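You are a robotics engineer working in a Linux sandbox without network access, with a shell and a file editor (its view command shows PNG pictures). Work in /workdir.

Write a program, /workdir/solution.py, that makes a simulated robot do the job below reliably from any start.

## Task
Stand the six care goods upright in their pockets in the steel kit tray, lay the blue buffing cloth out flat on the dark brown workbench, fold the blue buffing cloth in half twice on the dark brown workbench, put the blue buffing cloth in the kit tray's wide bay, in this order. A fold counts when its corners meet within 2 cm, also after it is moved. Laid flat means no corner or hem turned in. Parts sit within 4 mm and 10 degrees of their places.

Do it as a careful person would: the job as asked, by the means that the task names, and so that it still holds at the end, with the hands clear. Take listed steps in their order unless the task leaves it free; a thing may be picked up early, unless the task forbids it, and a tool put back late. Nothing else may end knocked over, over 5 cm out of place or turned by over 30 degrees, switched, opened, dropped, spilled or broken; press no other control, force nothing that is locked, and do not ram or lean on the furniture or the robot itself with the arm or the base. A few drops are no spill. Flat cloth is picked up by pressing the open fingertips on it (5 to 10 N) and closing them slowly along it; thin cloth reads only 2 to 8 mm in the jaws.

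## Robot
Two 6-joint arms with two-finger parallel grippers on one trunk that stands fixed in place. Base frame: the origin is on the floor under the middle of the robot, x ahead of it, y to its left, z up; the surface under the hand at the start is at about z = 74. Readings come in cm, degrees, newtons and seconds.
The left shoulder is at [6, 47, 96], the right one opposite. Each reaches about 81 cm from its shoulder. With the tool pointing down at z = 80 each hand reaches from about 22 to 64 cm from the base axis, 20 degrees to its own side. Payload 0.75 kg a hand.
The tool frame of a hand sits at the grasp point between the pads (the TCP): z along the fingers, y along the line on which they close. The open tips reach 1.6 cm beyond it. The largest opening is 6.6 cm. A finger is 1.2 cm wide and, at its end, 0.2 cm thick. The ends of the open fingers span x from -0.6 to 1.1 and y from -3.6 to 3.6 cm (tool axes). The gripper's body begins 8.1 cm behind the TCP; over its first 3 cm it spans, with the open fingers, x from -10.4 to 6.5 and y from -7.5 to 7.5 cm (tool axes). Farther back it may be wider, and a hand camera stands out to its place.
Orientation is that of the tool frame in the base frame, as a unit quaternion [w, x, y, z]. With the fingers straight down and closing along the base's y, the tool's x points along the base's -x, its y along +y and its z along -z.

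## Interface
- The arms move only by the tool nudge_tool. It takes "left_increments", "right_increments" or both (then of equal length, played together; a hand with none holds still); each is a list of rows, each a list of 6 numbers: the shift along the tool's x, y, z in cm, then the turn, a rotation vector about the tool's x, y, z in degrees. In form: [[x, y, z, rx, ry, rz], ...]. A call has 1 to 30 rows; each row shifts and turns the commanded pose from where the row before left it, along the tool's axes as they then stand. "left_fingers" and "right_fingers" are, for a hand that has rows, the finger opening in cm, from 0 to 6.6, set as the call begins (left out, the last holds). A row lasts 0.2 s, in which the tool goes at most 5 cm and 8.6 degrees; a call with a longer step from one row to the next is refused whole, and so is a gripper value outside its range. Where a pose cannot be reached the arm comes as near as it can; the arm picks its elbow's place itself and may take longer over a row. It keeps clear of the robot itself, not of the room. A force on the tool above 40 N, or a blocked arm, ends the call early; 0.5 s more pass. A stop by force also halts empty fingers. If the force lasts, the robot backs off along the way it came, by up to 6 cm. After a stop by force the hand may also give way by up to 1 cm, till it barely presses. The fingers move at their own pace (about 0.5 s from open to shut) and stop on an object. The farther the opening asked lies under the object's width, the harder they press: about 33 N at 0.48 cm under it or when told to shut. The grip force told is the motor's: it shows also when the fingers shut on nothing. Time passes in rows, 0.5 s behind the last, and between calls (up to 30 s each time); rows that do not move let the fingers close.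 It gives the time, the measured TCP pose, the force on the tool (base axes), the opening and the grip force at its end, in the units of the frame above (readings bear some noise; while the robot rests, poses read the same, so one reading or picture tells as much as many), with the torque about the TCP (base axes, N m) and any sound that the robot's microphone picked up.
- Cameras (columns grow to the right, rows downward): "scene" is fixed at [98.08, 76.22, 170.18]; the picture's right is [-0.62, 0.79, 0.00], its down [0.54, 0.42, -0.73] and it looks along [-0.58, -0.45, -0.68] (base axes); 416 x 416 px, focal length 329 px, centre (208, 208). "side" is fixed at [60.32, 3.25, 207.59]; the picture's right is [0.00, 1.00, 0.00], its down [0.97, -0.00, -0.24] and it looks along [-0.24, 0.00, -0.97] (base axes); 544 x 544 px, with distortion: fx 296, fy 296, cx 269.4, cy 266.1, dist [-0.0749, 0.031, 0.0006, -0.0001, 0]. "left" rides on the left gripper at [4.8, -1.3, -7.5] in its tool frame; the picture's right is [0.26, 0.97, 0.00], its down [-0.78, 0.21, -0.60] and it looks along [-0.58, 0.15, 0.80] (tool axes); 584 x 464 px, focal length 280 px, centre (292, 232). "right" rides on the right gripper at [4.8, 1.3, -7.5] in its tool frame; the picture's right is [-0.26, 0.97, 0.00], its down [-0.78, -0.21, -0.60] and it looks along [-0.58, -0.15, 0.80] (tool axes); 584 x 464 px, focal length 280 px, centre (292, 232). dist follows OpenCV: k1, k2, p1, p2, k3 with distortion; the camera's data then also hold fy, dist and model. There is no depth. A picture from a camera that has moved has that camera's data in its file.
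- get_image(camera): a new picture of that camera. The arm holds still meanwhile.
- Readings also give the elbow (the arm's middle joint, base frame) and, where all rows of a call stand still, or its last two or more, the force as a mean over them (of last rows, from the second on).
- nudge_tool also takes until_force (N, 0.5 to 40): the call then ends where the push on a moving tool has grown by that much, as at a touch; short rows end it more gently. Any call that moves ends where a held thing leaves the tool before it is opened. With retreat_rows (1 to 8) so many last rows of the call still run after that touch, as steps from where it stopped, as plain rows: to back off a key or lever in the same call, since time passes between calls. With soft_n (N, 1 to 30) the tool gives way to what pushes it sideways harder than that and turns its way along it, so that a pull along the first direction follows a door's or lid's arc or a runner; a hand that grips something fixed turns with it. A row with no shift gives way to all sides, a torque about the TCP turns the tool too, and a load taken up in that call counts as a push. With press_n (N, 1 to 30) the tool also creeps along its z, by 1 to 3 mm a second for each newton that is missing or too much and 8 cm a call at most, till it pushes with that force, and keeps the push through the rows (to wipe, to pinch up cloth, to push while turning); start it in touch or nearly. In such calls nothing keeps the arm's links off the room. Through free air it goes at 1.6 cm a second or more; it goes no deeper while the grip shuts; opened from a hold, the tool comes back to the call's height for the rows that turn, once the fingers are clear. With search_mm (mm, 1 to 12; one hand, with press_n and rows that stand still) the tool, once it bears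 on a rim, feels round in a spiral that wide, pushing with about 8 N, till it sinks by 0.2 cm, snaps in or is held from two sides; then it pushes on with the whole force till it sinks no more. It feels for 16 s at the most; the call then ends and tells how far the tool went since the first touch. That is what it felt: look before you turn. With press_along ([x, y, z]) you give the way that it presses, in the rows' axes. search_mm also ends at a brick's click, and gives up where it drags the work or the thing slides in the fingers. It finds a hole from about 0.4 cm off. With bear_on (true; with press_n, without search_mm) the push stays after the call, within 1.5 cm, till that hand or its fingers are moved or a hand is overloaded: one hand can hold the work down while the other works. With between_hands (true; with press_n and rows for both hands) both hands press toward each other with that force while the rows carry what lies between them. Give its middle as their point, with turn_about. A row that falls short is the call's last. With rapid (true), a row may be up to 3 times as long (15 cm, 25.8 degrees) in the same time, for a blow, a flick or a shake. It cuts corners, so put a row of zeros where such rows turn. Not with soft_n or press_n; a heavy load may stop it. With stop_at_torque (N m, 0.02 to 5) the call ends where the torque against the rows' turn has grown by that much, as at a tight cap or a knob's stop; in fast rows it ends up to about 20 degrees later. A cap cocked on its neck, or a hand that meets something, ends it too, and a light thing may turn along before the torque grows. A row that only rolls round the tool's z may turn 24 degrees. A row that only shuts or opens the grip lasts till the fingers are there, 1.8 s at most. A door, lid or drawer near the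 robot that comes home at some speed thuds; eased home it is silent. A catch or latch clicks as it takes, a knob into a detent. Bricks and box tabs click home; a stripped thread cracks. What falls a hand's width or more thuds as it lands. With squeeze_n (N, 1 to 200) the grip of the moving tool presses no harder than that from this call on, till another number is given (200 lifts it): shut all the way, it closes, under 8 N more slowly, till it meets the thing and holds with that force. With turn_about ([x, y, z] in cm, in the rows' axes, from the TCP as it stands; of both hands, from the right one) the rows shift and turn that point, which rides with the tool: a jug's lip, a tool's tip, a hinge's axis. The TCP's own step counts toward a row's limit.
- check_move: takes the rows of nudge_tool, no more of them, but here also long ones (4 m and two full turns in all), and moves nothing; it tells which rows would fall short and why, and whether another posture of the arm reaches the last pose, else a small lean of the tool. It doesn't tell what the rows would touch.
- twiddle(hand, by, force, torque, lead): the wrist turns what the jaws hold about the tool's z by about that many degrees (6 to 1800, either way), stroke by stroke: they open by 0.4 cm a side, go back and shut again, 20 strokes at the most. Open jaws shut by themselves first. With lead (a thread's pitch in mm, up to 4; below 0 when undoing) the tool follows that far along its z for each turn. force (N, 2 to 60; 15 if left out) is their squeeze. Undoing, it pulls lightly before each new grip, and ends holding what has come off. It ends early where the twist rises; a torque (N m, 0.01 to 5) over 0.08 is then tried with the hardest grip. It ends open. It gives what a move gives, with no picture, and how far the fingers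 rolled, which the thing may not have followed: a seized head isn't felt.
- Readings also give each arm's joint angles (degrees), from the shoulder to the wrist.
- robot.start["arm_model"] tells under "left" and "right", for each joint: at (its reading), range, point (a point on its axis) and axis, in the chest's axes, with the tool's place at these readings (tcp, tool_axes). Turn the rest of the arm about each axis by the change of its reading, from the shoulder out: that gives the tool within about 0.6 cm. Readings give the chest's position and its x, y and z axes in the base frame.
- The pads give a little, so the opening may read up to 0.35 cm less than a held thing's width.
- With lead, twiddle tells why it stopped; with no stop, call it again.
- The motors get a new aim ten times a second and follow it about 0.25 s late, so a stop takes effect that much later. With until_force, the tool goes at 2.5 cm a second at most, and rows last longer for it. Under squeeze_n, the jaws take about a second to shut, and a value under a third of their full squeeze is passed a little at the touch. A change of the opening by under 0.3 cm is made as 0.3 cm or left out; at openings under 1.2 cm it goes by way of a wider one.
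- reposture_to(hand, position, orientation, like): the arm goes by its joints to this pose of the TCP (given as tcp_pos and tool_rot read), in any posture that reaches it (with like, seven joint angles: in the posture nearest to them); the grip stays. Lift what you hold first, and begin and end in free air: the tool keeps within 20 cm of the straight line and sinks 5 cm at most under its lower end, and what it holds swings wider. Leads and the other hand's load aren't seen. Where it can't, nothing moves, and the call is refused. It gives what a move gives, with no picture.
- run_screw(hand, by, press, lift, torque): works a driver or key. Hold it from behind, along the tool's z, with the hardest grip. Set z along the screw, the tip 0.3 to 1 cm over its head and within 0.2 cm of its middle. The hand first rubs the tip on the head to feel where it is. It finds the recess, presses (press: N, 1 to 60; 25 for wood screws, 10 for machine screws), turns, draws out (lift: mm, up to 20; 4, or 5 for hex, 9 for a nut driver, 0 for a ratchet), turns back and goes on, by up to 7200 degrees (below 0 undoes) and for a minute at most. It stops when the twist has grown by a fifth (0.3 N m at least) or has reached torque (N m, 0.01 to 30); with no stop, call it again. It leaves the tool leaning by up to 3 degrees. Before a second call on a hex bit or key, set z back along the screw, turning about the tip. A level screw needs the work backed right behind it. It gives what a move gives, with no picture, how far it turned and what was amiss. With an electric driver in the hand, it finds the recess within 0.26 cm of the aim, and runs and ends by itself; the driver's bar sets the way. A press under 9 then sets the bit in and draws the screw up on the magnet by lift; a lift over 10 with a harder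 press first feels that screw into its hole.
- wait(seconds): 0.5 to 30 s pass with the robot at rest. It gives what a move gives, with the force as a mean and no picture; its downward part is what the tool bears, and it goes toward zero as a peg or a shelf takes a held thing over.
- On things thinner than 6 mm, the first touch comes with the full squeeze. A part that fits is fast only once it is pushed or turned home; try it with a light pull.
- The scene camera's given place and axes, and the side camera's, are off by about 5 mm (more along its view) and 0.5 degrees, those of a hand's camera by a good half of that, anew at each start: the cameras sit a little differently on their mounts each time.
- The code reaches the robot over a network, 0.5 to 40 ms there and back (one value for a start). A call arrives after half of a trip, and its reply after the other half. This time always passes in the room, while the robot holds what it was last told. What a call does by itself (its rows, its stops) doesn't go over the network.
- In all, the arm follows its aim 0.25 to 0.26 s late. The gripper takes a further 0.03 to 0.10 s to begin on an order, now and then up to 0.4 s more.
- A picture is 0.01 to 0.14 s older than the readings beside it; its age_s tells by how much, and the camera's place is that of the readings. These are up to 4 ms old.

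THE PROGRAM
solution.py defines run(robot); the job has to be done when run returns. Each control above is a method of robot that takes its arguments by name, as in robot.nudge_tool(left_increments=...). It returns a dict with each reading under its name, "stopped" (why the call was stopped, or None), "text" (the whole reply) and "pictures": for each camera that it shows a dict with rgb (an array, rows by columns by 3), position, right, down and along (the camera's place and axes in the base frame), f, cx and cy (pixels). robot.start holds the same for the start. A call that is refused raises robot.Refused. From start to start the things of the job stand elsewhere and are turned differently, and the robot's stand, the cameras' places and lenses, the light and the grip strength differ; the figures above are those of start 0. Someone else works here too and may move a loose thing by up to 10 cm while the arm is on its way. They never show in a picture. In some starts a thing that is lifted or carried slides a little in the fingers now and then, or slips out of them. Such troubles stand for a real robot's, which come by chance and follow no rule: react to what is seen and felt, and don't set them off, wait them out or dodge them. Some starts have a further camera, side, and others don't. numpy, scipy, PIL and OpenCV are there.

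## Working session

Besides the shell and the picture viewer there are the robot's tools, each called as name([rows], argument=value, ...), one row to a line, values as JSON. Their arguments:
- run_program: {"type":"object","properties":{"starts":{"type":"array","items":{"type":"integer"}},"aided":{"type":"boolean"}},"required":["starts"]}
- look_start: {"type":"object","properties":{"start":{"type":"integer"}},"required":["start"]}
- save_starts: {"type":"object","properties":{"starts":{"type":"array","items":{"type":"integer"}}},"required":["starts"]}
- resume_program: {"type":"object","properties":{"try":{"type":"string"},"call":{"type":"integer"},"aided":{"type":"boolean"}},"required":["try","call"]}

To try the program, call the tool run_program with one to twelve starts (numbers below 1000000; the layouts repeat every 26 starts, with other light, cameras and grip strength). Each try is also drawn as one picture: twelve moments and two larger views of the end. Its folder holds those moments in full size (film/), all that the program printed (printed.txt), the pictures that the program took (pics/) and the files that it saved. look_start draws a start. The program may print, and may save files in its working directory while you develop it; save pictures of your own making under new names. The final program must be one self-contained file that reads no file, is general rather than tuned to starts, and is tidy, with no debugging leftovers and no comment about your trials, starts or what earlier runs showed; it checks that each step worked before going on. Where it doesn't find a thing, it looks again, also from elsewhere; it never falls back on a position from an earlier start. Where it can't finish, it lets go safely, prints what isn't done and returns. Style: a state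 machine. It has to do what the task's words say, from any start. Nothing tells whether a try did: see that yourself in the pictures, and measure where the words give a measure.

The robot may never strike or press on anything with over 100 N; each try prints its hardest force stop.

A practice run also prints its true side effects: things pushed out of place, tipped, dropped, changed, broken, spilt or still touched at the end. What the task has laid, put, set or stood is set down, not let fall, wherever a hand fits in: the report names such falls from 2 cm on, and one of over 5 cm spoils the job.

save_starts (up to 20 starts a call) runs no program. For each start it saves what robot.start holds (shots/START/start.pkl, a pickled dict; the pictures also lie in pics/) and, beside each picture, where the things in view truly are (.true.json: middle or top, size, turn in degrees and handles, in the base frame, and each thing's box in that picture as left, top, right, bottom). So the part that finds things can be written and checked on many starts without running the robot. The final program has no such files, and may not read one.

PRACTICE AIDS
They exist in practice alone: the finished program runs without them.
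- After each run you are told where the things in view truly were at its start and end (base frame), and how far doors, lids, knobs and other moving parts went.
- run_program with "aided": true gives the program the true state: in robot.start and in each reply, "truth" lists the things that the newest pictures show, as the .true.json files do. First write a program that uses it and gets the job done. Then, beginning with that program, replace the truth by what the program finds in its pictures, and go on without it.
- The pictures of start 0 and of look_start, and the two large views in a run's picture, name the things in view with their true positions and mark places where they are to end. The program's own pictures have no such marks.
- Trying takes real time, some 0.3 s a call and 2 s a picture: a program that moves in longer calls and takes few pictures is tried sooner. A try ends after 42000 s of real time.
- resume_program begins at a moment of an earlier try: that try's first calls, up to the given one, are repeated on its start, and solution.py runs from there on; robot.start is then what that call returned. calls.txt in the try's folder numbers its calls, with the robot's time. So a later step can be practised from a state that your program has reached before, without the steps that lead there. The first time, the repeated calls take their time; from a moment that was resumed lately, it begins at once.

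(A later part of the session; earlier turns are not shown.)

View /workdir/v/a.jpg

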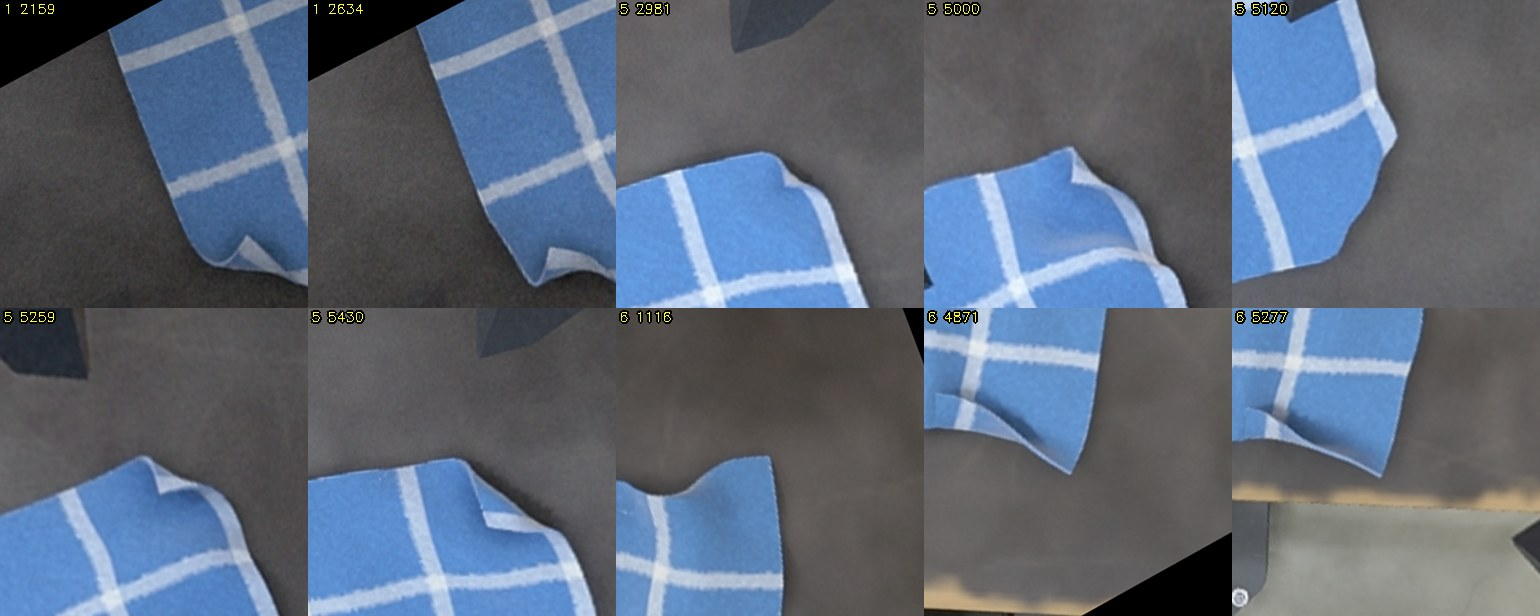

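```bash
cd /workdir && wc -l src/*.py && cat src/k_cloth.py
```

```text
   201 src/a_base.py
   188 src/b_cam.py
   374 src/c_arm.py
   297 src/d_tray.py
    36 src/dev.py
    86 src/dev2.py
   150 src/dev3.py
   239 src/e_goods.py
   388 src/f_plan.py
   276 src/g_sheet.py
   515 src/h_hold.py
   347 src/i_lay.py
   482 src/j_job.py
   435 src/k_cloth.py
  4014 total


CLOTH_STEPS = ["lay the cloth out flat", "fold it in half", "fold it in half again", "put it in the wide bay"]
LAYINGS, PATIENCE = 200, 15000.0
MEETING = 2.0


class ClothJob(Machine):
    """Goes through the cloth's steps, looking at it after each. `done` counts those that hold; a spoilt one sets it back."""

    def __init__(self, job):
        super().__init__(job.body)
        self.job, self.world, self.began = job, job.world, time.monotonic()
        self.hands = Hands(job.body, job.calibration)
        self.lookouts, self.sheet, self.done, self.holds, self.last_held = [], None, 0, [None], None
        self.expected = CLOTH_POINTS[::8, ::8][self.world.to_cloth[::8, ::8] < 2]
        self.open_side = self.open_end = np.zeros(3)
        self.white = self.covered = None

    def tries(self, step):
        """Count a try at a step. Returns how many there have been since the cloth was last laid out."""
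        self.attempts[step, self.attempts["laying"]] += 1
        return self.attempts[step, self.attempts["laying"]]

    def effort(self):
        """What share is spent of the layings, or of the seconds, that the cloth may take."""
        return min(max(self.attempts["laying"] / LAYINGS, (time.monotonic() - self.began) / PATIENCE), 1)

    def may_lay(self):
        return self.effort() < 1 and self.attempt("laying", LAYINGS)

    # looking

    def find_lookouts(self):
        """Joints at which either hand looks down on the bench from high above, each with the view that it would have."""
        for arm in self.arms:
            for x, y, yaw, lean in itertools.product(range(26, 60, 8), range(-25, 66, 10), (0, -90), (0, 18)):
                q = arm.joints_for(Pose((x, y * arm.sign, 106), pointing_down(yaw * arm.sign, lean)), np.zeros(6))
                if q is not None:
                    self.lookouts.append((arm, q, self.hands.outlook(arm, q)))

    def survey(self, wanted):
        """Look from above until the wanted points and the cloth's whole outline are charted. Returns the views."""
        sheet, views = Sheet(self.world), []
        for _ in range(12):
            groups = [wanted] if sheet.outline is None else [wanted, sheet.outline[::8], sheet.unseen()[::4]]
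            points = np.vstack(groups)
            lacking = lambda shown: over(1, shown / 0.013)
            before = lacking(on_chart(sheet.sharpness, points))
            gains = [over(before, lacking(sharpness(view, points))).sum() * (1 - norm(arm.tool.p - view.pose.p) / 200)
                     for arm, _, view in self.lookouts]
            if max(gains) < (0.5 if len(sheet.unseen()) else 2 + 0.02 * len(wanted)):
                break
            arm, q, _ = self.lookouts[int(np.argmax(gains))]
            self.body.park(self.body.other(arm))
            self.body.rise(arm)
            self.body.travel(arm, q, fingers=OPEN)
            views.append(self.body.look(arm))
            sheet.add(views[-1])
        self.sheet = sheet
        return views

    def chart_bench(self):
        """Find the cloth, and where the bench has room for it."""
        if not self.lookouts:
            self.find_lookouts()
        self.job.locate_tray()
        wanted = box_points(np.arange(20, 74, 2.5), np.arange(-58, max(self.world.tray.p[1], 20) + 15 * self.attempts["search"], 2.5), (BENCH,))
        views = self.survey(wanted)
        if self.sheet.outline is None:
            if not self.attempt("search", 3):
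                return None
            return self.chart_bench
        self.world.chart_rim(views)
        self.world.chart_room(views, self.sheet.mask > 0)
        return self.decide

    def inspect(self):
        self.survey(self.expected)
        return self.chart_bench if self.sheet.outline is None else self.decide

    def close_up(self, view, height):
        """The cloth as a single view shows it."""
        sheet = Sheet(self.world, [view], height, self.sheet.on_steel)
        if sheet.outline is None:
            raise Trouble("the cloth does not lie where it was seen")
        return sheet

    def lies_as(self, size, limits, corner=None):
        """Whether the cloth fills a rectangle of that size, within limits on how it strays."""
        strays = self.sheet.strays(size, corner or self.sheet.corner)
        P('  shape', self.sheet.rectangle()[1], np.round(strays, 2))
        return (strays < limits).all()

    def decide(self):
        """Go on from the last step whose result the bench shows."""
        self.expected = CLOTH_POINTS[::8, ::8][self.sheet.depth[::8, ::8] > -1]
        CLOTH('decide')
        SHOW(self)
        if self.done == 2 and self.lies_as(vec(WIDTH / 2, LENGTH), (1.5, 1.5, 2.8)) and self.creased_evenly():
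            return self.fold_again
        if self.done == 3 and self.lies_as(vec(WIDTH / 2, LENGTH / 2), (1.8, 2.0, 2.5)):
            return self.stow
        self.done = 0
        if self.lies_as(vec(WIDTH, LENGTH), (1.4, 2.8, 1.3), self.sheet.hems_meet):
            return self.groom
        return self.pull if self.open_end.any() else self.lay_again()

    def creased_evenly(self):
        """Whether the strip's crease lies on the cloth's middle line at both ends, so that its layers are equally wide."""
        frame = self.sheet.rectangle()[0]
        far = np.sign(frame.R[:, 0] @ self.open_side)
        return all([self.sheet.creased_on_line(self.sheet.corner(-far, left)[0], far * frame.R[:, 0], -left * frame.R[:, 1]) for left in (-1, 1)])

    def expect(self, lay, depth, length):
        self.expected = lay.frame.apply(box_points(*[np.arange(-size / 2, size / 2, 2.0) for size in (depth, length)], (0,)))

    def make_room(self, state):
        """The hands cannot go on where the cloth lies: begin again with `state`, and shun that place."""
        P('TROUBLE cramped', self.sheet.rectangle()[0].p)
        self.world.cramped.append(self.sheet.rectangle()[0].p)
        self.done = 0
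        return state

    # laying it flat

    def take(self, carry, marks, guide=None):
        """Pinch the cloth with each hand in turn, after it has sighted it round a mark. Returns the carry as it is held."""
        hands, pinches = self.hands, {}
        order = sorted(zip(carry.pinches, marks), key=lambda pair: norm(pair[0].arm.tool.p - pair[0].point))
        self.body.park(self.body.other(order[0][0].arm))
        for pinch, mark in order:
            inward = (carry.middle if carry.behind is None else carry.behind) - pinch.point
            shift = hands.sight_line(self.sheet, pinch, mark, guide) if guide else hands.sight(self.sheet, pinch, mark)
            pinches[pinch.arm] = hands.pinch(pinch.shifted(shift), inward, guide)
        return Carry([pinches[arm] for arm in carry.arms], carry.behind)

    def spread(self):
        """Take the cloth by a long hem if one shows, else by its far ends, and lay it out.

        The same hold would leave the same flaws, so it changes from round to round."""
        if not self.may_lay():
            return None
        world, sheet = self.world, self.sheet
        share, last = sheet.area / (LENGTH * WIDTH), self.holds[-1]
        doubtful = 6.5 if share > 0.62 else {"ends": 6.5, "hem": 3}.get(last, 5) if share > 0.36 else 0
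        doubtful *= self.holds[-5:] != ["hem"] * 5
        hems = [entry for entry in long_hems(sheet, None if last in ("corner", "ends") else self.last_held)
                if entry[0] < doubtful + 4 * (share > 0.85)][:3]
        P('SPREAD area %.2f' % share, [(round(d, 1), a[:2].round(), b[:2].round()) for d, a, b in hems[:3]])
        drawn_out = last == "corner" or last != "ends" and norm(np.subtract(*far_ends(sheet))) > 42
        if not hems and not drawn_out:
            return self.pull
        plans = (plan_spreading(world, self.arms, sheet, ends, True, turned) for turned in (False, True) for _, *ends in hems)
        plan = next(filter(None, plans), None)
        hold = "ends" if plan is None else "over" if plan.turned else "again" if share > 0.8 else "hem"
        if hems and plan is None:
            self.make_room(None)
        plan = plan or plan_spreading(world, self.arms, sheet, far_ends(sheet), False)
        return self.make_room(self.pull) if plan is None else self.lay_out(plan, hold)

    def turn_over(self):
        """Lay the cloth with its other face up. What curls downward tucks under at each landing; turned up, it opens."""
        if not self.may_lay():
            return None
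        plans = (plan_spreading(self.world, self.arms, self.sheet, ends, True, True) for doubt, *ends in long_hems(self.sheet, None)[:3] if doubt < 9)
        plan = next(filter(None, plans), None)
        return self.spread if plan is None else self.lay_out(plan, "over")

    def lay_out(self, plan, hold):
        """Take the cloth in both hands, stretch it and lay it down trailing."""
        hands, lay = self.hands, plan.lay
        P(' plan', plan.ends[0][:2], plan.ends[1][:2], [(p.point[:2], round(p.yaw), p.lean) for p in plan.carry.pinches], 'lay', lay.frame.p[:2], round(heading(lay.frame.R[:, 0])), lay.way, 'hang', lay.hang, 'cost %.1f' % lay.cost, hold)
        carry = self.take(plan.carry, plan.ends)
        self.open_side = np.zeros(3)
        self.expect(lay, lay.hang + 2, plan.most + 3)
        hands.carry(carry, lay.lifting(carry, plan.least))
        span = hands.stretch(carry, 1.2 if plan.most - plan.least < 10 else 2.2, plan.most)
        self.holds.append(hold)
        self.last_held = lay.frame.apply((lay.end, 0, 0))
        *lowering, landing = lay.lowering(carry, span)
        if hold == "over":
            hands.carry(carry, lowering + [landing + vec(0, 0, 0.8, 0, 0)], 2.0)
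        else:
            hands.carry(carry, lowering, 2.0)
            hands.iron(lay.ironing(carry, span))
        hands.let_go(carry, 4.5)
        return self.inspect

    def pull(self):
        """Take the cloth by a corner, to draw it out."""
        if not self.may_lay():
            return None
        sheet = self.sheet
        middle = sheet.outline.mean(0)
        places = sorted(sheet.true_corners(), key=lambda place: (middle - place) @ (self.open_side + self.open_end))
        self.open_side = self.open_end = np.zeros(3)
        found = Drawing(self.world, self.arms).hold_for(sheet, places + far_ends(sheet) + [middle])
        if found is None:
            raise Trouble("neither hand reaches the cloth")
        place, carry = found
        P('PULL', place[:2], carry.arms[0].side, round(carry.pinches[0].yaw))
        return self.draw_out(self.take(carry, [place]))

    def draw_out(self, carry):
        """Lay the cloth that hangs from one hand out long on the open bench."""
        hands, lay = self.hands, Drawing(self.world, self.arms).lay_for(carry)
        if lay is None:
            raise Trouble("there is no room to draw the cloth out")
        self.expect(lay, 48, 24)
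        hands.carry(carry, high_lifting(carry, lay))
        self.holds.append("corner")
        hands.carry(carry, lay.lowering(carry, 0)[:-1], 2.0)
        hands.iron(lay.ironing(carry, 0))
        hands.let_go(carry, 4.5)
        return self.inspect

    def groom(self):
        """Look closely at each corner, to see that none is turned in. Those with one white hem curl most readily, and get a pat."""
        sheet, hands = self.sheet, self.hands
        frame = sheet.rectangle()[0]
        for arm, far in itertools.product(sorted(self.arms, key=lambda arm: norm(arm.tool.p - frame.p)), (1, -1)):
            corner, ways = sheet.hems_meet(far, arm.sign)[0], -(frame.R[:, :2] * (far, arm.sign)).T
            view, shift = hands.glance(sheet, arm, corner, ways[0], -ways[1])
            corner, missing = self.close_up(view, 0.15).turned_in(corner + shift, ways)
            P('  corner', arm.side, far, 'missing %.2f' % missing); LOG[-1].update(tag='set', at=corner + 3 * unit(ways.sum(0)), note='%.1f' % missing)
            if missing < 2.4 and (missing > 0.9 or sheet.white_hems(far, arm.sign).sum() == 1):
                hands.pat(self.world, arm, corner, unit(ways.sum(0)), 2.9)
                if missing > 0.9:
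                    missing = self.close_up(hands.look_from(arm, view.q), 0.15).turned_in(corner, ways)[1]
                    P('  corner', arm.side, far, 'patted %.2f' % missing); LOG[-1].update(tag='set', at=corner + 3 * unit(ways.sum(0)), note='%.1f' % missing)
            if missing > 1.2:
                return self.lay_again()
        CLOTH('groomed')
        self.done, self.holds = 1, [None]
        return self.fold_once

    def lay_again(self):
        """A flaw that outlasts layings is tucked under, and opens only with the cloth turned over; failing that, begin afresh."""
        share = self.sheet.area / (LENGTH * WIDTH)
        in_a_row = lambda *kinds: len(list(itertools.takewhile(kinds.__contains__, reversed(self.holds))))
        if in_a_row("hem", "again", "over") >= 9:
            return self.pull
        return self.turn_over if share > 0.8 and in_a_row("again") >= (1 if share > 0.93 else 3) else self.spread

    # folding it and putting it away

    def fold_once(self):
        """Lift the cloth by the middles of its short hems, so that its halves hang together, and lay it down as a strip.

        The half that ends beneath also makes the crease's loop, so it gets a little more of the width."""
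        plan = self.tries("first fold") <= 3 and plan_first_fold(self.world, self.arms, self.sheet)
        if not plan:
            return self.make_room(self.spread)
        middles, carry, lay = plan
        P('FOLD1', [(p.point[:2], round(p.yaw), p.lean) for p in carry.pinches], 'lay', lay.frame.p[:2], round(heading(lay.frame.R[:, 0])), lay.way, 'cost %.1f' % lay.cost)
        carry = self.take(carry, middles, functools.partial(self.sheet.to_middle, -0.22 * lay.way))
        self.expect(lay, WIDTH / 2 + 3, LENGTH + 3)
        self.hands.carry(carry, lay.lifting(carry, carry.station[4]))
        span = self.hands.stretch(carry, 1.2, carry.station[4] + 2.5)
        self.hands.carry(carry, lay.lowering(carry, span), 2.0)
        self.hands.let_go(carry, 3.0)
        self.done, self.white = 2, self.sheet.white_hems(-lay.way, 1)
        self.last_held = lay.frame.apply((lay.end, 0, 0))
        self.open_side = -lay.way * lay.frame.R[:, 0]
        return self.inspect

    def fold_again(self):
        """Take the strip's right end by its faces and turn it over onto the left end, looking at the corners there before and after."""
        sheet, hands, arm = self.sheet, self.hands, self.right
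        frame = sheet.rectangle()[0]
        far = np.sign(frame.R[:, 0] @ self.open_side)
        side, corners = far * frame.R[:, 0], [sheet.corner(far, left)[0] for left in (-1, 1)]
        grip = self.tries("second fold") <= 3 and plan_second_fold(self.world, arm, corners, side)
        if not grip:
            return self.make_room(self.spread)
        ends = []
        for corner, left in zip(corners[::-1], (1, -1)):
            ways = np.array([-left * grip.inward, -side])
            view, shift = hands.glance(sheet, arm, corner, ways[0], side)
            layers = self.neaten(arm, view, corner + shift, ways, self.white ^ (left < 0, False), 0.35, smooth=False)
            if layers.apart() > MEETING - 0.2:
                self.done = 0
                return self.spread
            ends.append((layers, corner + shift, ways, view.q))
        (lower, corner, ways, joints), (turned, *_) = ends
        grip = hands.take_by_faces(sheet, grip, 0.175)
        self.done, self.open_end, self.white = 0, grip.inward, ~self.white
        self.turn_end_over(grip, corner)
        self.expected = self.expected[(self.expected - frame.p) @ grip.inward > -2]
        upper = self.neaten(arm, hands.look_from(arm, joints), lower.outer, ways, self.white, 0.6)
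        self.covered = np.maximum(over(ways @ (lower.top - upper.top), (0.3, 0.0)), over(turned.gaps, (1.0, 0.3)))
        P('FOLD2 covered', self.covered, 'gaps', upper.gaps)
        if self.corners_meet(upper, MEETING):
            self.done = 3
        return self.inspect

    def turn_end_over(self, grip, corner):
        """Lay the strip's held end on the corner at its other end. That slides a little meanwhile, so look for it before landing."""
        arm, along = grip.arm, unit(corner - grip.corner)
        self.body.move(arm, folding_over(grip, corner)[0][:-2], 2.0, free=False)
        tip = arm.tool.apply(FINGERTIP)
        ahead = hem_ahead(self.body.look(arm), tip, along)
        LOG[-1].update(tag='fly short', target=(corner, -along, grip.side)); P('  rest', ahead and ahead + (tip - corner) @ along); CLOTH('short', grip, False)
        if ahead:
            corner = corner + (ahead + (tip - corner) @ along) * along
        laying, leaving = folding_over(grip, corner)
        self.hands.lay_down(arm, laying[-2:], leaving)

    def neaten(self, arm, view, corner, ways, white, height, smooth=True):
        """Pat down the open corner that a view shows lying so high, after smoothing the hem where it was held. Returns its layers then."""
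        layers = self.close_up(view, height).layers(corner, ways, white)
        LOG[-1].update(tag='after' if smooth else 'before', white=white, ways=ways, at=corner, height=height); LAYERS('laid' if smooth else 'before', layers, ways)
        if norm(layers.gaps) > 3.5:
            return layers
        pinches = (Pinch(self.world, arm, layers.top + (1.5, 5.5) @ ways, heading(ways[0]) + facing) for facing in (0, 180))
        pinch = smooth and next((pinch for pinch in pinches if pinch.joints is not None), None)
        if pinch:
            self.hands.smooth(pinch, 3.8)
        self.hands.pat(self.world, arm, layers.top + (height - 0.2) * UP, unit(ways.sum(0)), 4.5 if layers.flap else 2.9)
        layers = self.close_up(self.hands.look_from(arm, view.q), height).layers(corner, ways, white)
        LOG[-1].update(tag='after' if smooth else 'before', white=white, ways=ways, at=corner, height=height); LAYERS('patted' if smooth else 'before', layers, ways)
        return layers

    def corners_meet(self, layers, limit):
        print("The four corners lie within %.1f cm." % layers.apart(self.covered))
        return layers.apart(self.covered) < limit

    def open_corner(self):
        """The folded cloth's open corner, the direction from its open end inward, and that toward its open side."""
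        frame = self.sheet.rectangle()[0]
        far, left = np.sign(frame.R[:, 0] @ self.open_side), np.sign(frame.R[:, 1] @ self.open_end)
        return self.sheet.corner(far, left)[0], -left * frame.R[:, 1], far * frame.R[:, 0]

    def stow(self):
        """Take the folded cloth by its faces near its open corner and lay it in the bay. The grip changes from try to try."""
        body, hands, arm = self.body, self.hands, self.left
        tries = self.tries("stow")
        if tries > 6:
            return self.make_room(self.pull)
        self.job.locate_tray()
        (corner, inward, side), (inset, deeper) = self.open_corner(), ((5.1, 0.3), (5.5, 0.0), (5.9, 0.6))[tries % 3]
        found = tries != 4 and plan_stowing_cloth(self.world, self.arms, corner + deeper * inward, inward, side, inset)
        if not found:
            return self.drag
        grip, plan = found
        P('STOW', grip.corner[:2], grip.facing, grip.askew, grip.stroker.side, grip.stroke.lean, 'chi', np.cross(grip.side, grip.inward)[2])
        grip = hands.take_by_faces(self.sheet, grip, 0.355)
        self.done = 0
        body.move(arm, plan.carrying, 2.5, free=False)
        body.wait(1.0)
        P('  opening', arm.opening)
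        if arm.opening < 0.325:
            raise Trouble("a layer has left the fingers")
        hands.lay_down(arm, plan.laying, plan.leaving)
        self.open_side, self.open_end = (about_z(plan.spin) @ way for way in (self.open_side, self.open_end))
        return self.check_bay

    def drag(self):
        """Slide the folded cloth over the bench to where the hands have room to take it."""
        pinches = plan_dragging(self.world, self.arms, *self.open_corner())
        if pinches is None:
            return self.make_room(self.pull)
        first, last = pinches[0], pinches[-1]
        P('DRAG', first.arm.side, first.point[:2], last.point[:2], round(last.yaw - first.yaw))
        self.body.park(self.body.other(first.arm))
        self.hands.set_down_on(first, OPEN)
        self.hands.stroke(pinches, 4)
        spin = about_z(last.yaw - first.yaw)
        self.open_side, self.open_end = spin @ self.open_side, spin @ self.open_end
        self.expected = last.point + (self.expected - first.point) @ spin.T
        return self.inspect

    def check_bay(self):
        """The job is done if the cloth lies within the bay with its corners together."""
        self.job.locate_tray()
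        tray = self.world.tray
        points = tray.apply(box_points(BAY + np.linspace(-10, 10, 7), np.linspace(-12, 12, 7), (FLOOR,)))
        self.expected = points
        self.sheet = Sheet(self.world, [self.hands.look_from(self.left, self.hands.overlook(self.left, points, 87))], 1.2, True)
        LOG[-1]['tag'] = 'bay'
        CLOTH('FINAL')
        if self.sheet.outline is None:
            return self.inspect
        beyond = np.abs(tray.local(self.sheet.outline)[:, :2] - (BAY, 0)) - (BAY - STRIP_EDGE, TRAY_HALF[1])
        P('BAY beyond', beyond.max(0))
        if beyond.max() < 0.8 and self.lies_as(vec(WIDTH / 2, LENGTH / 2), (2.0, 2.0, 2.5)):
            corner, inward, side = self.open_corner()
            view = self.hands.look_from(self.left, self.hands.over_corner(self.left, corner + UP, inward, side, 86))
            layers = self.neaten(self.left, view, corner, np.array([inward, -side]), self.white, 1.0)
            if self.corners_meet(layers, MEETING - 0.25 * (1 - self.effort())) and not OPT.get('again'):
                self.done = 4
                return None
        return self.inspect

    # when a step fails

    def recover(self, state):
        if self.attempt("trouble", 150) and self.effort() < 1:
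            return self.back_off
        return None if state == self.hands.put_back else self.hands.put_back

    def back_off(self):
        """Lay down what the hands still hold, and look again."""
        body, hands = self.body, self.hands
        holders = [arm for arm in self.arms if hands.holding(arm)]
        pinch = hands.pinches.pop(holders[0], None) if len(holders) == 1 else None
        if pinch and pinch.arm.tool.p[2] > BENCH + 12:
            free = body.other(pinch.arm)
            with contextlib.suppress(Slip):
                body.set_fingers([free], OPEN)
            body.park(free)
            carry = Carry([pinch], pinch.point - vec(0, 20 * pinch.arm.sign, 0))
            carry.station[2] = BENCH + 38
            return self.draw_out(carry)
        hands.put_back()
        return self.inspect

    def undone(self):
        return CLOTH_STEPS[self.done:]


def run(robot):
    goods = Job(robot)
    goods.run(goods.wake)
    cloth_undone = CLOTH_STEPS
    if goods.calibrated(goods.right) and all(thing.pocket is not None for thing in goods.world.things):
        goods.run(goods.make_way)
        cloth = ClothJob(goods)
        cloth.run(cloth.chart_bench)
        cloth_undone = cloth.undone()
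        goods.run(goods.tidy_up)
    goods.run(goods.withdraw)
    undone = goods.undone() + cloth_undone
    print("Not done: %s." % "; ".join(undone) if undone else "The job is done.")
```

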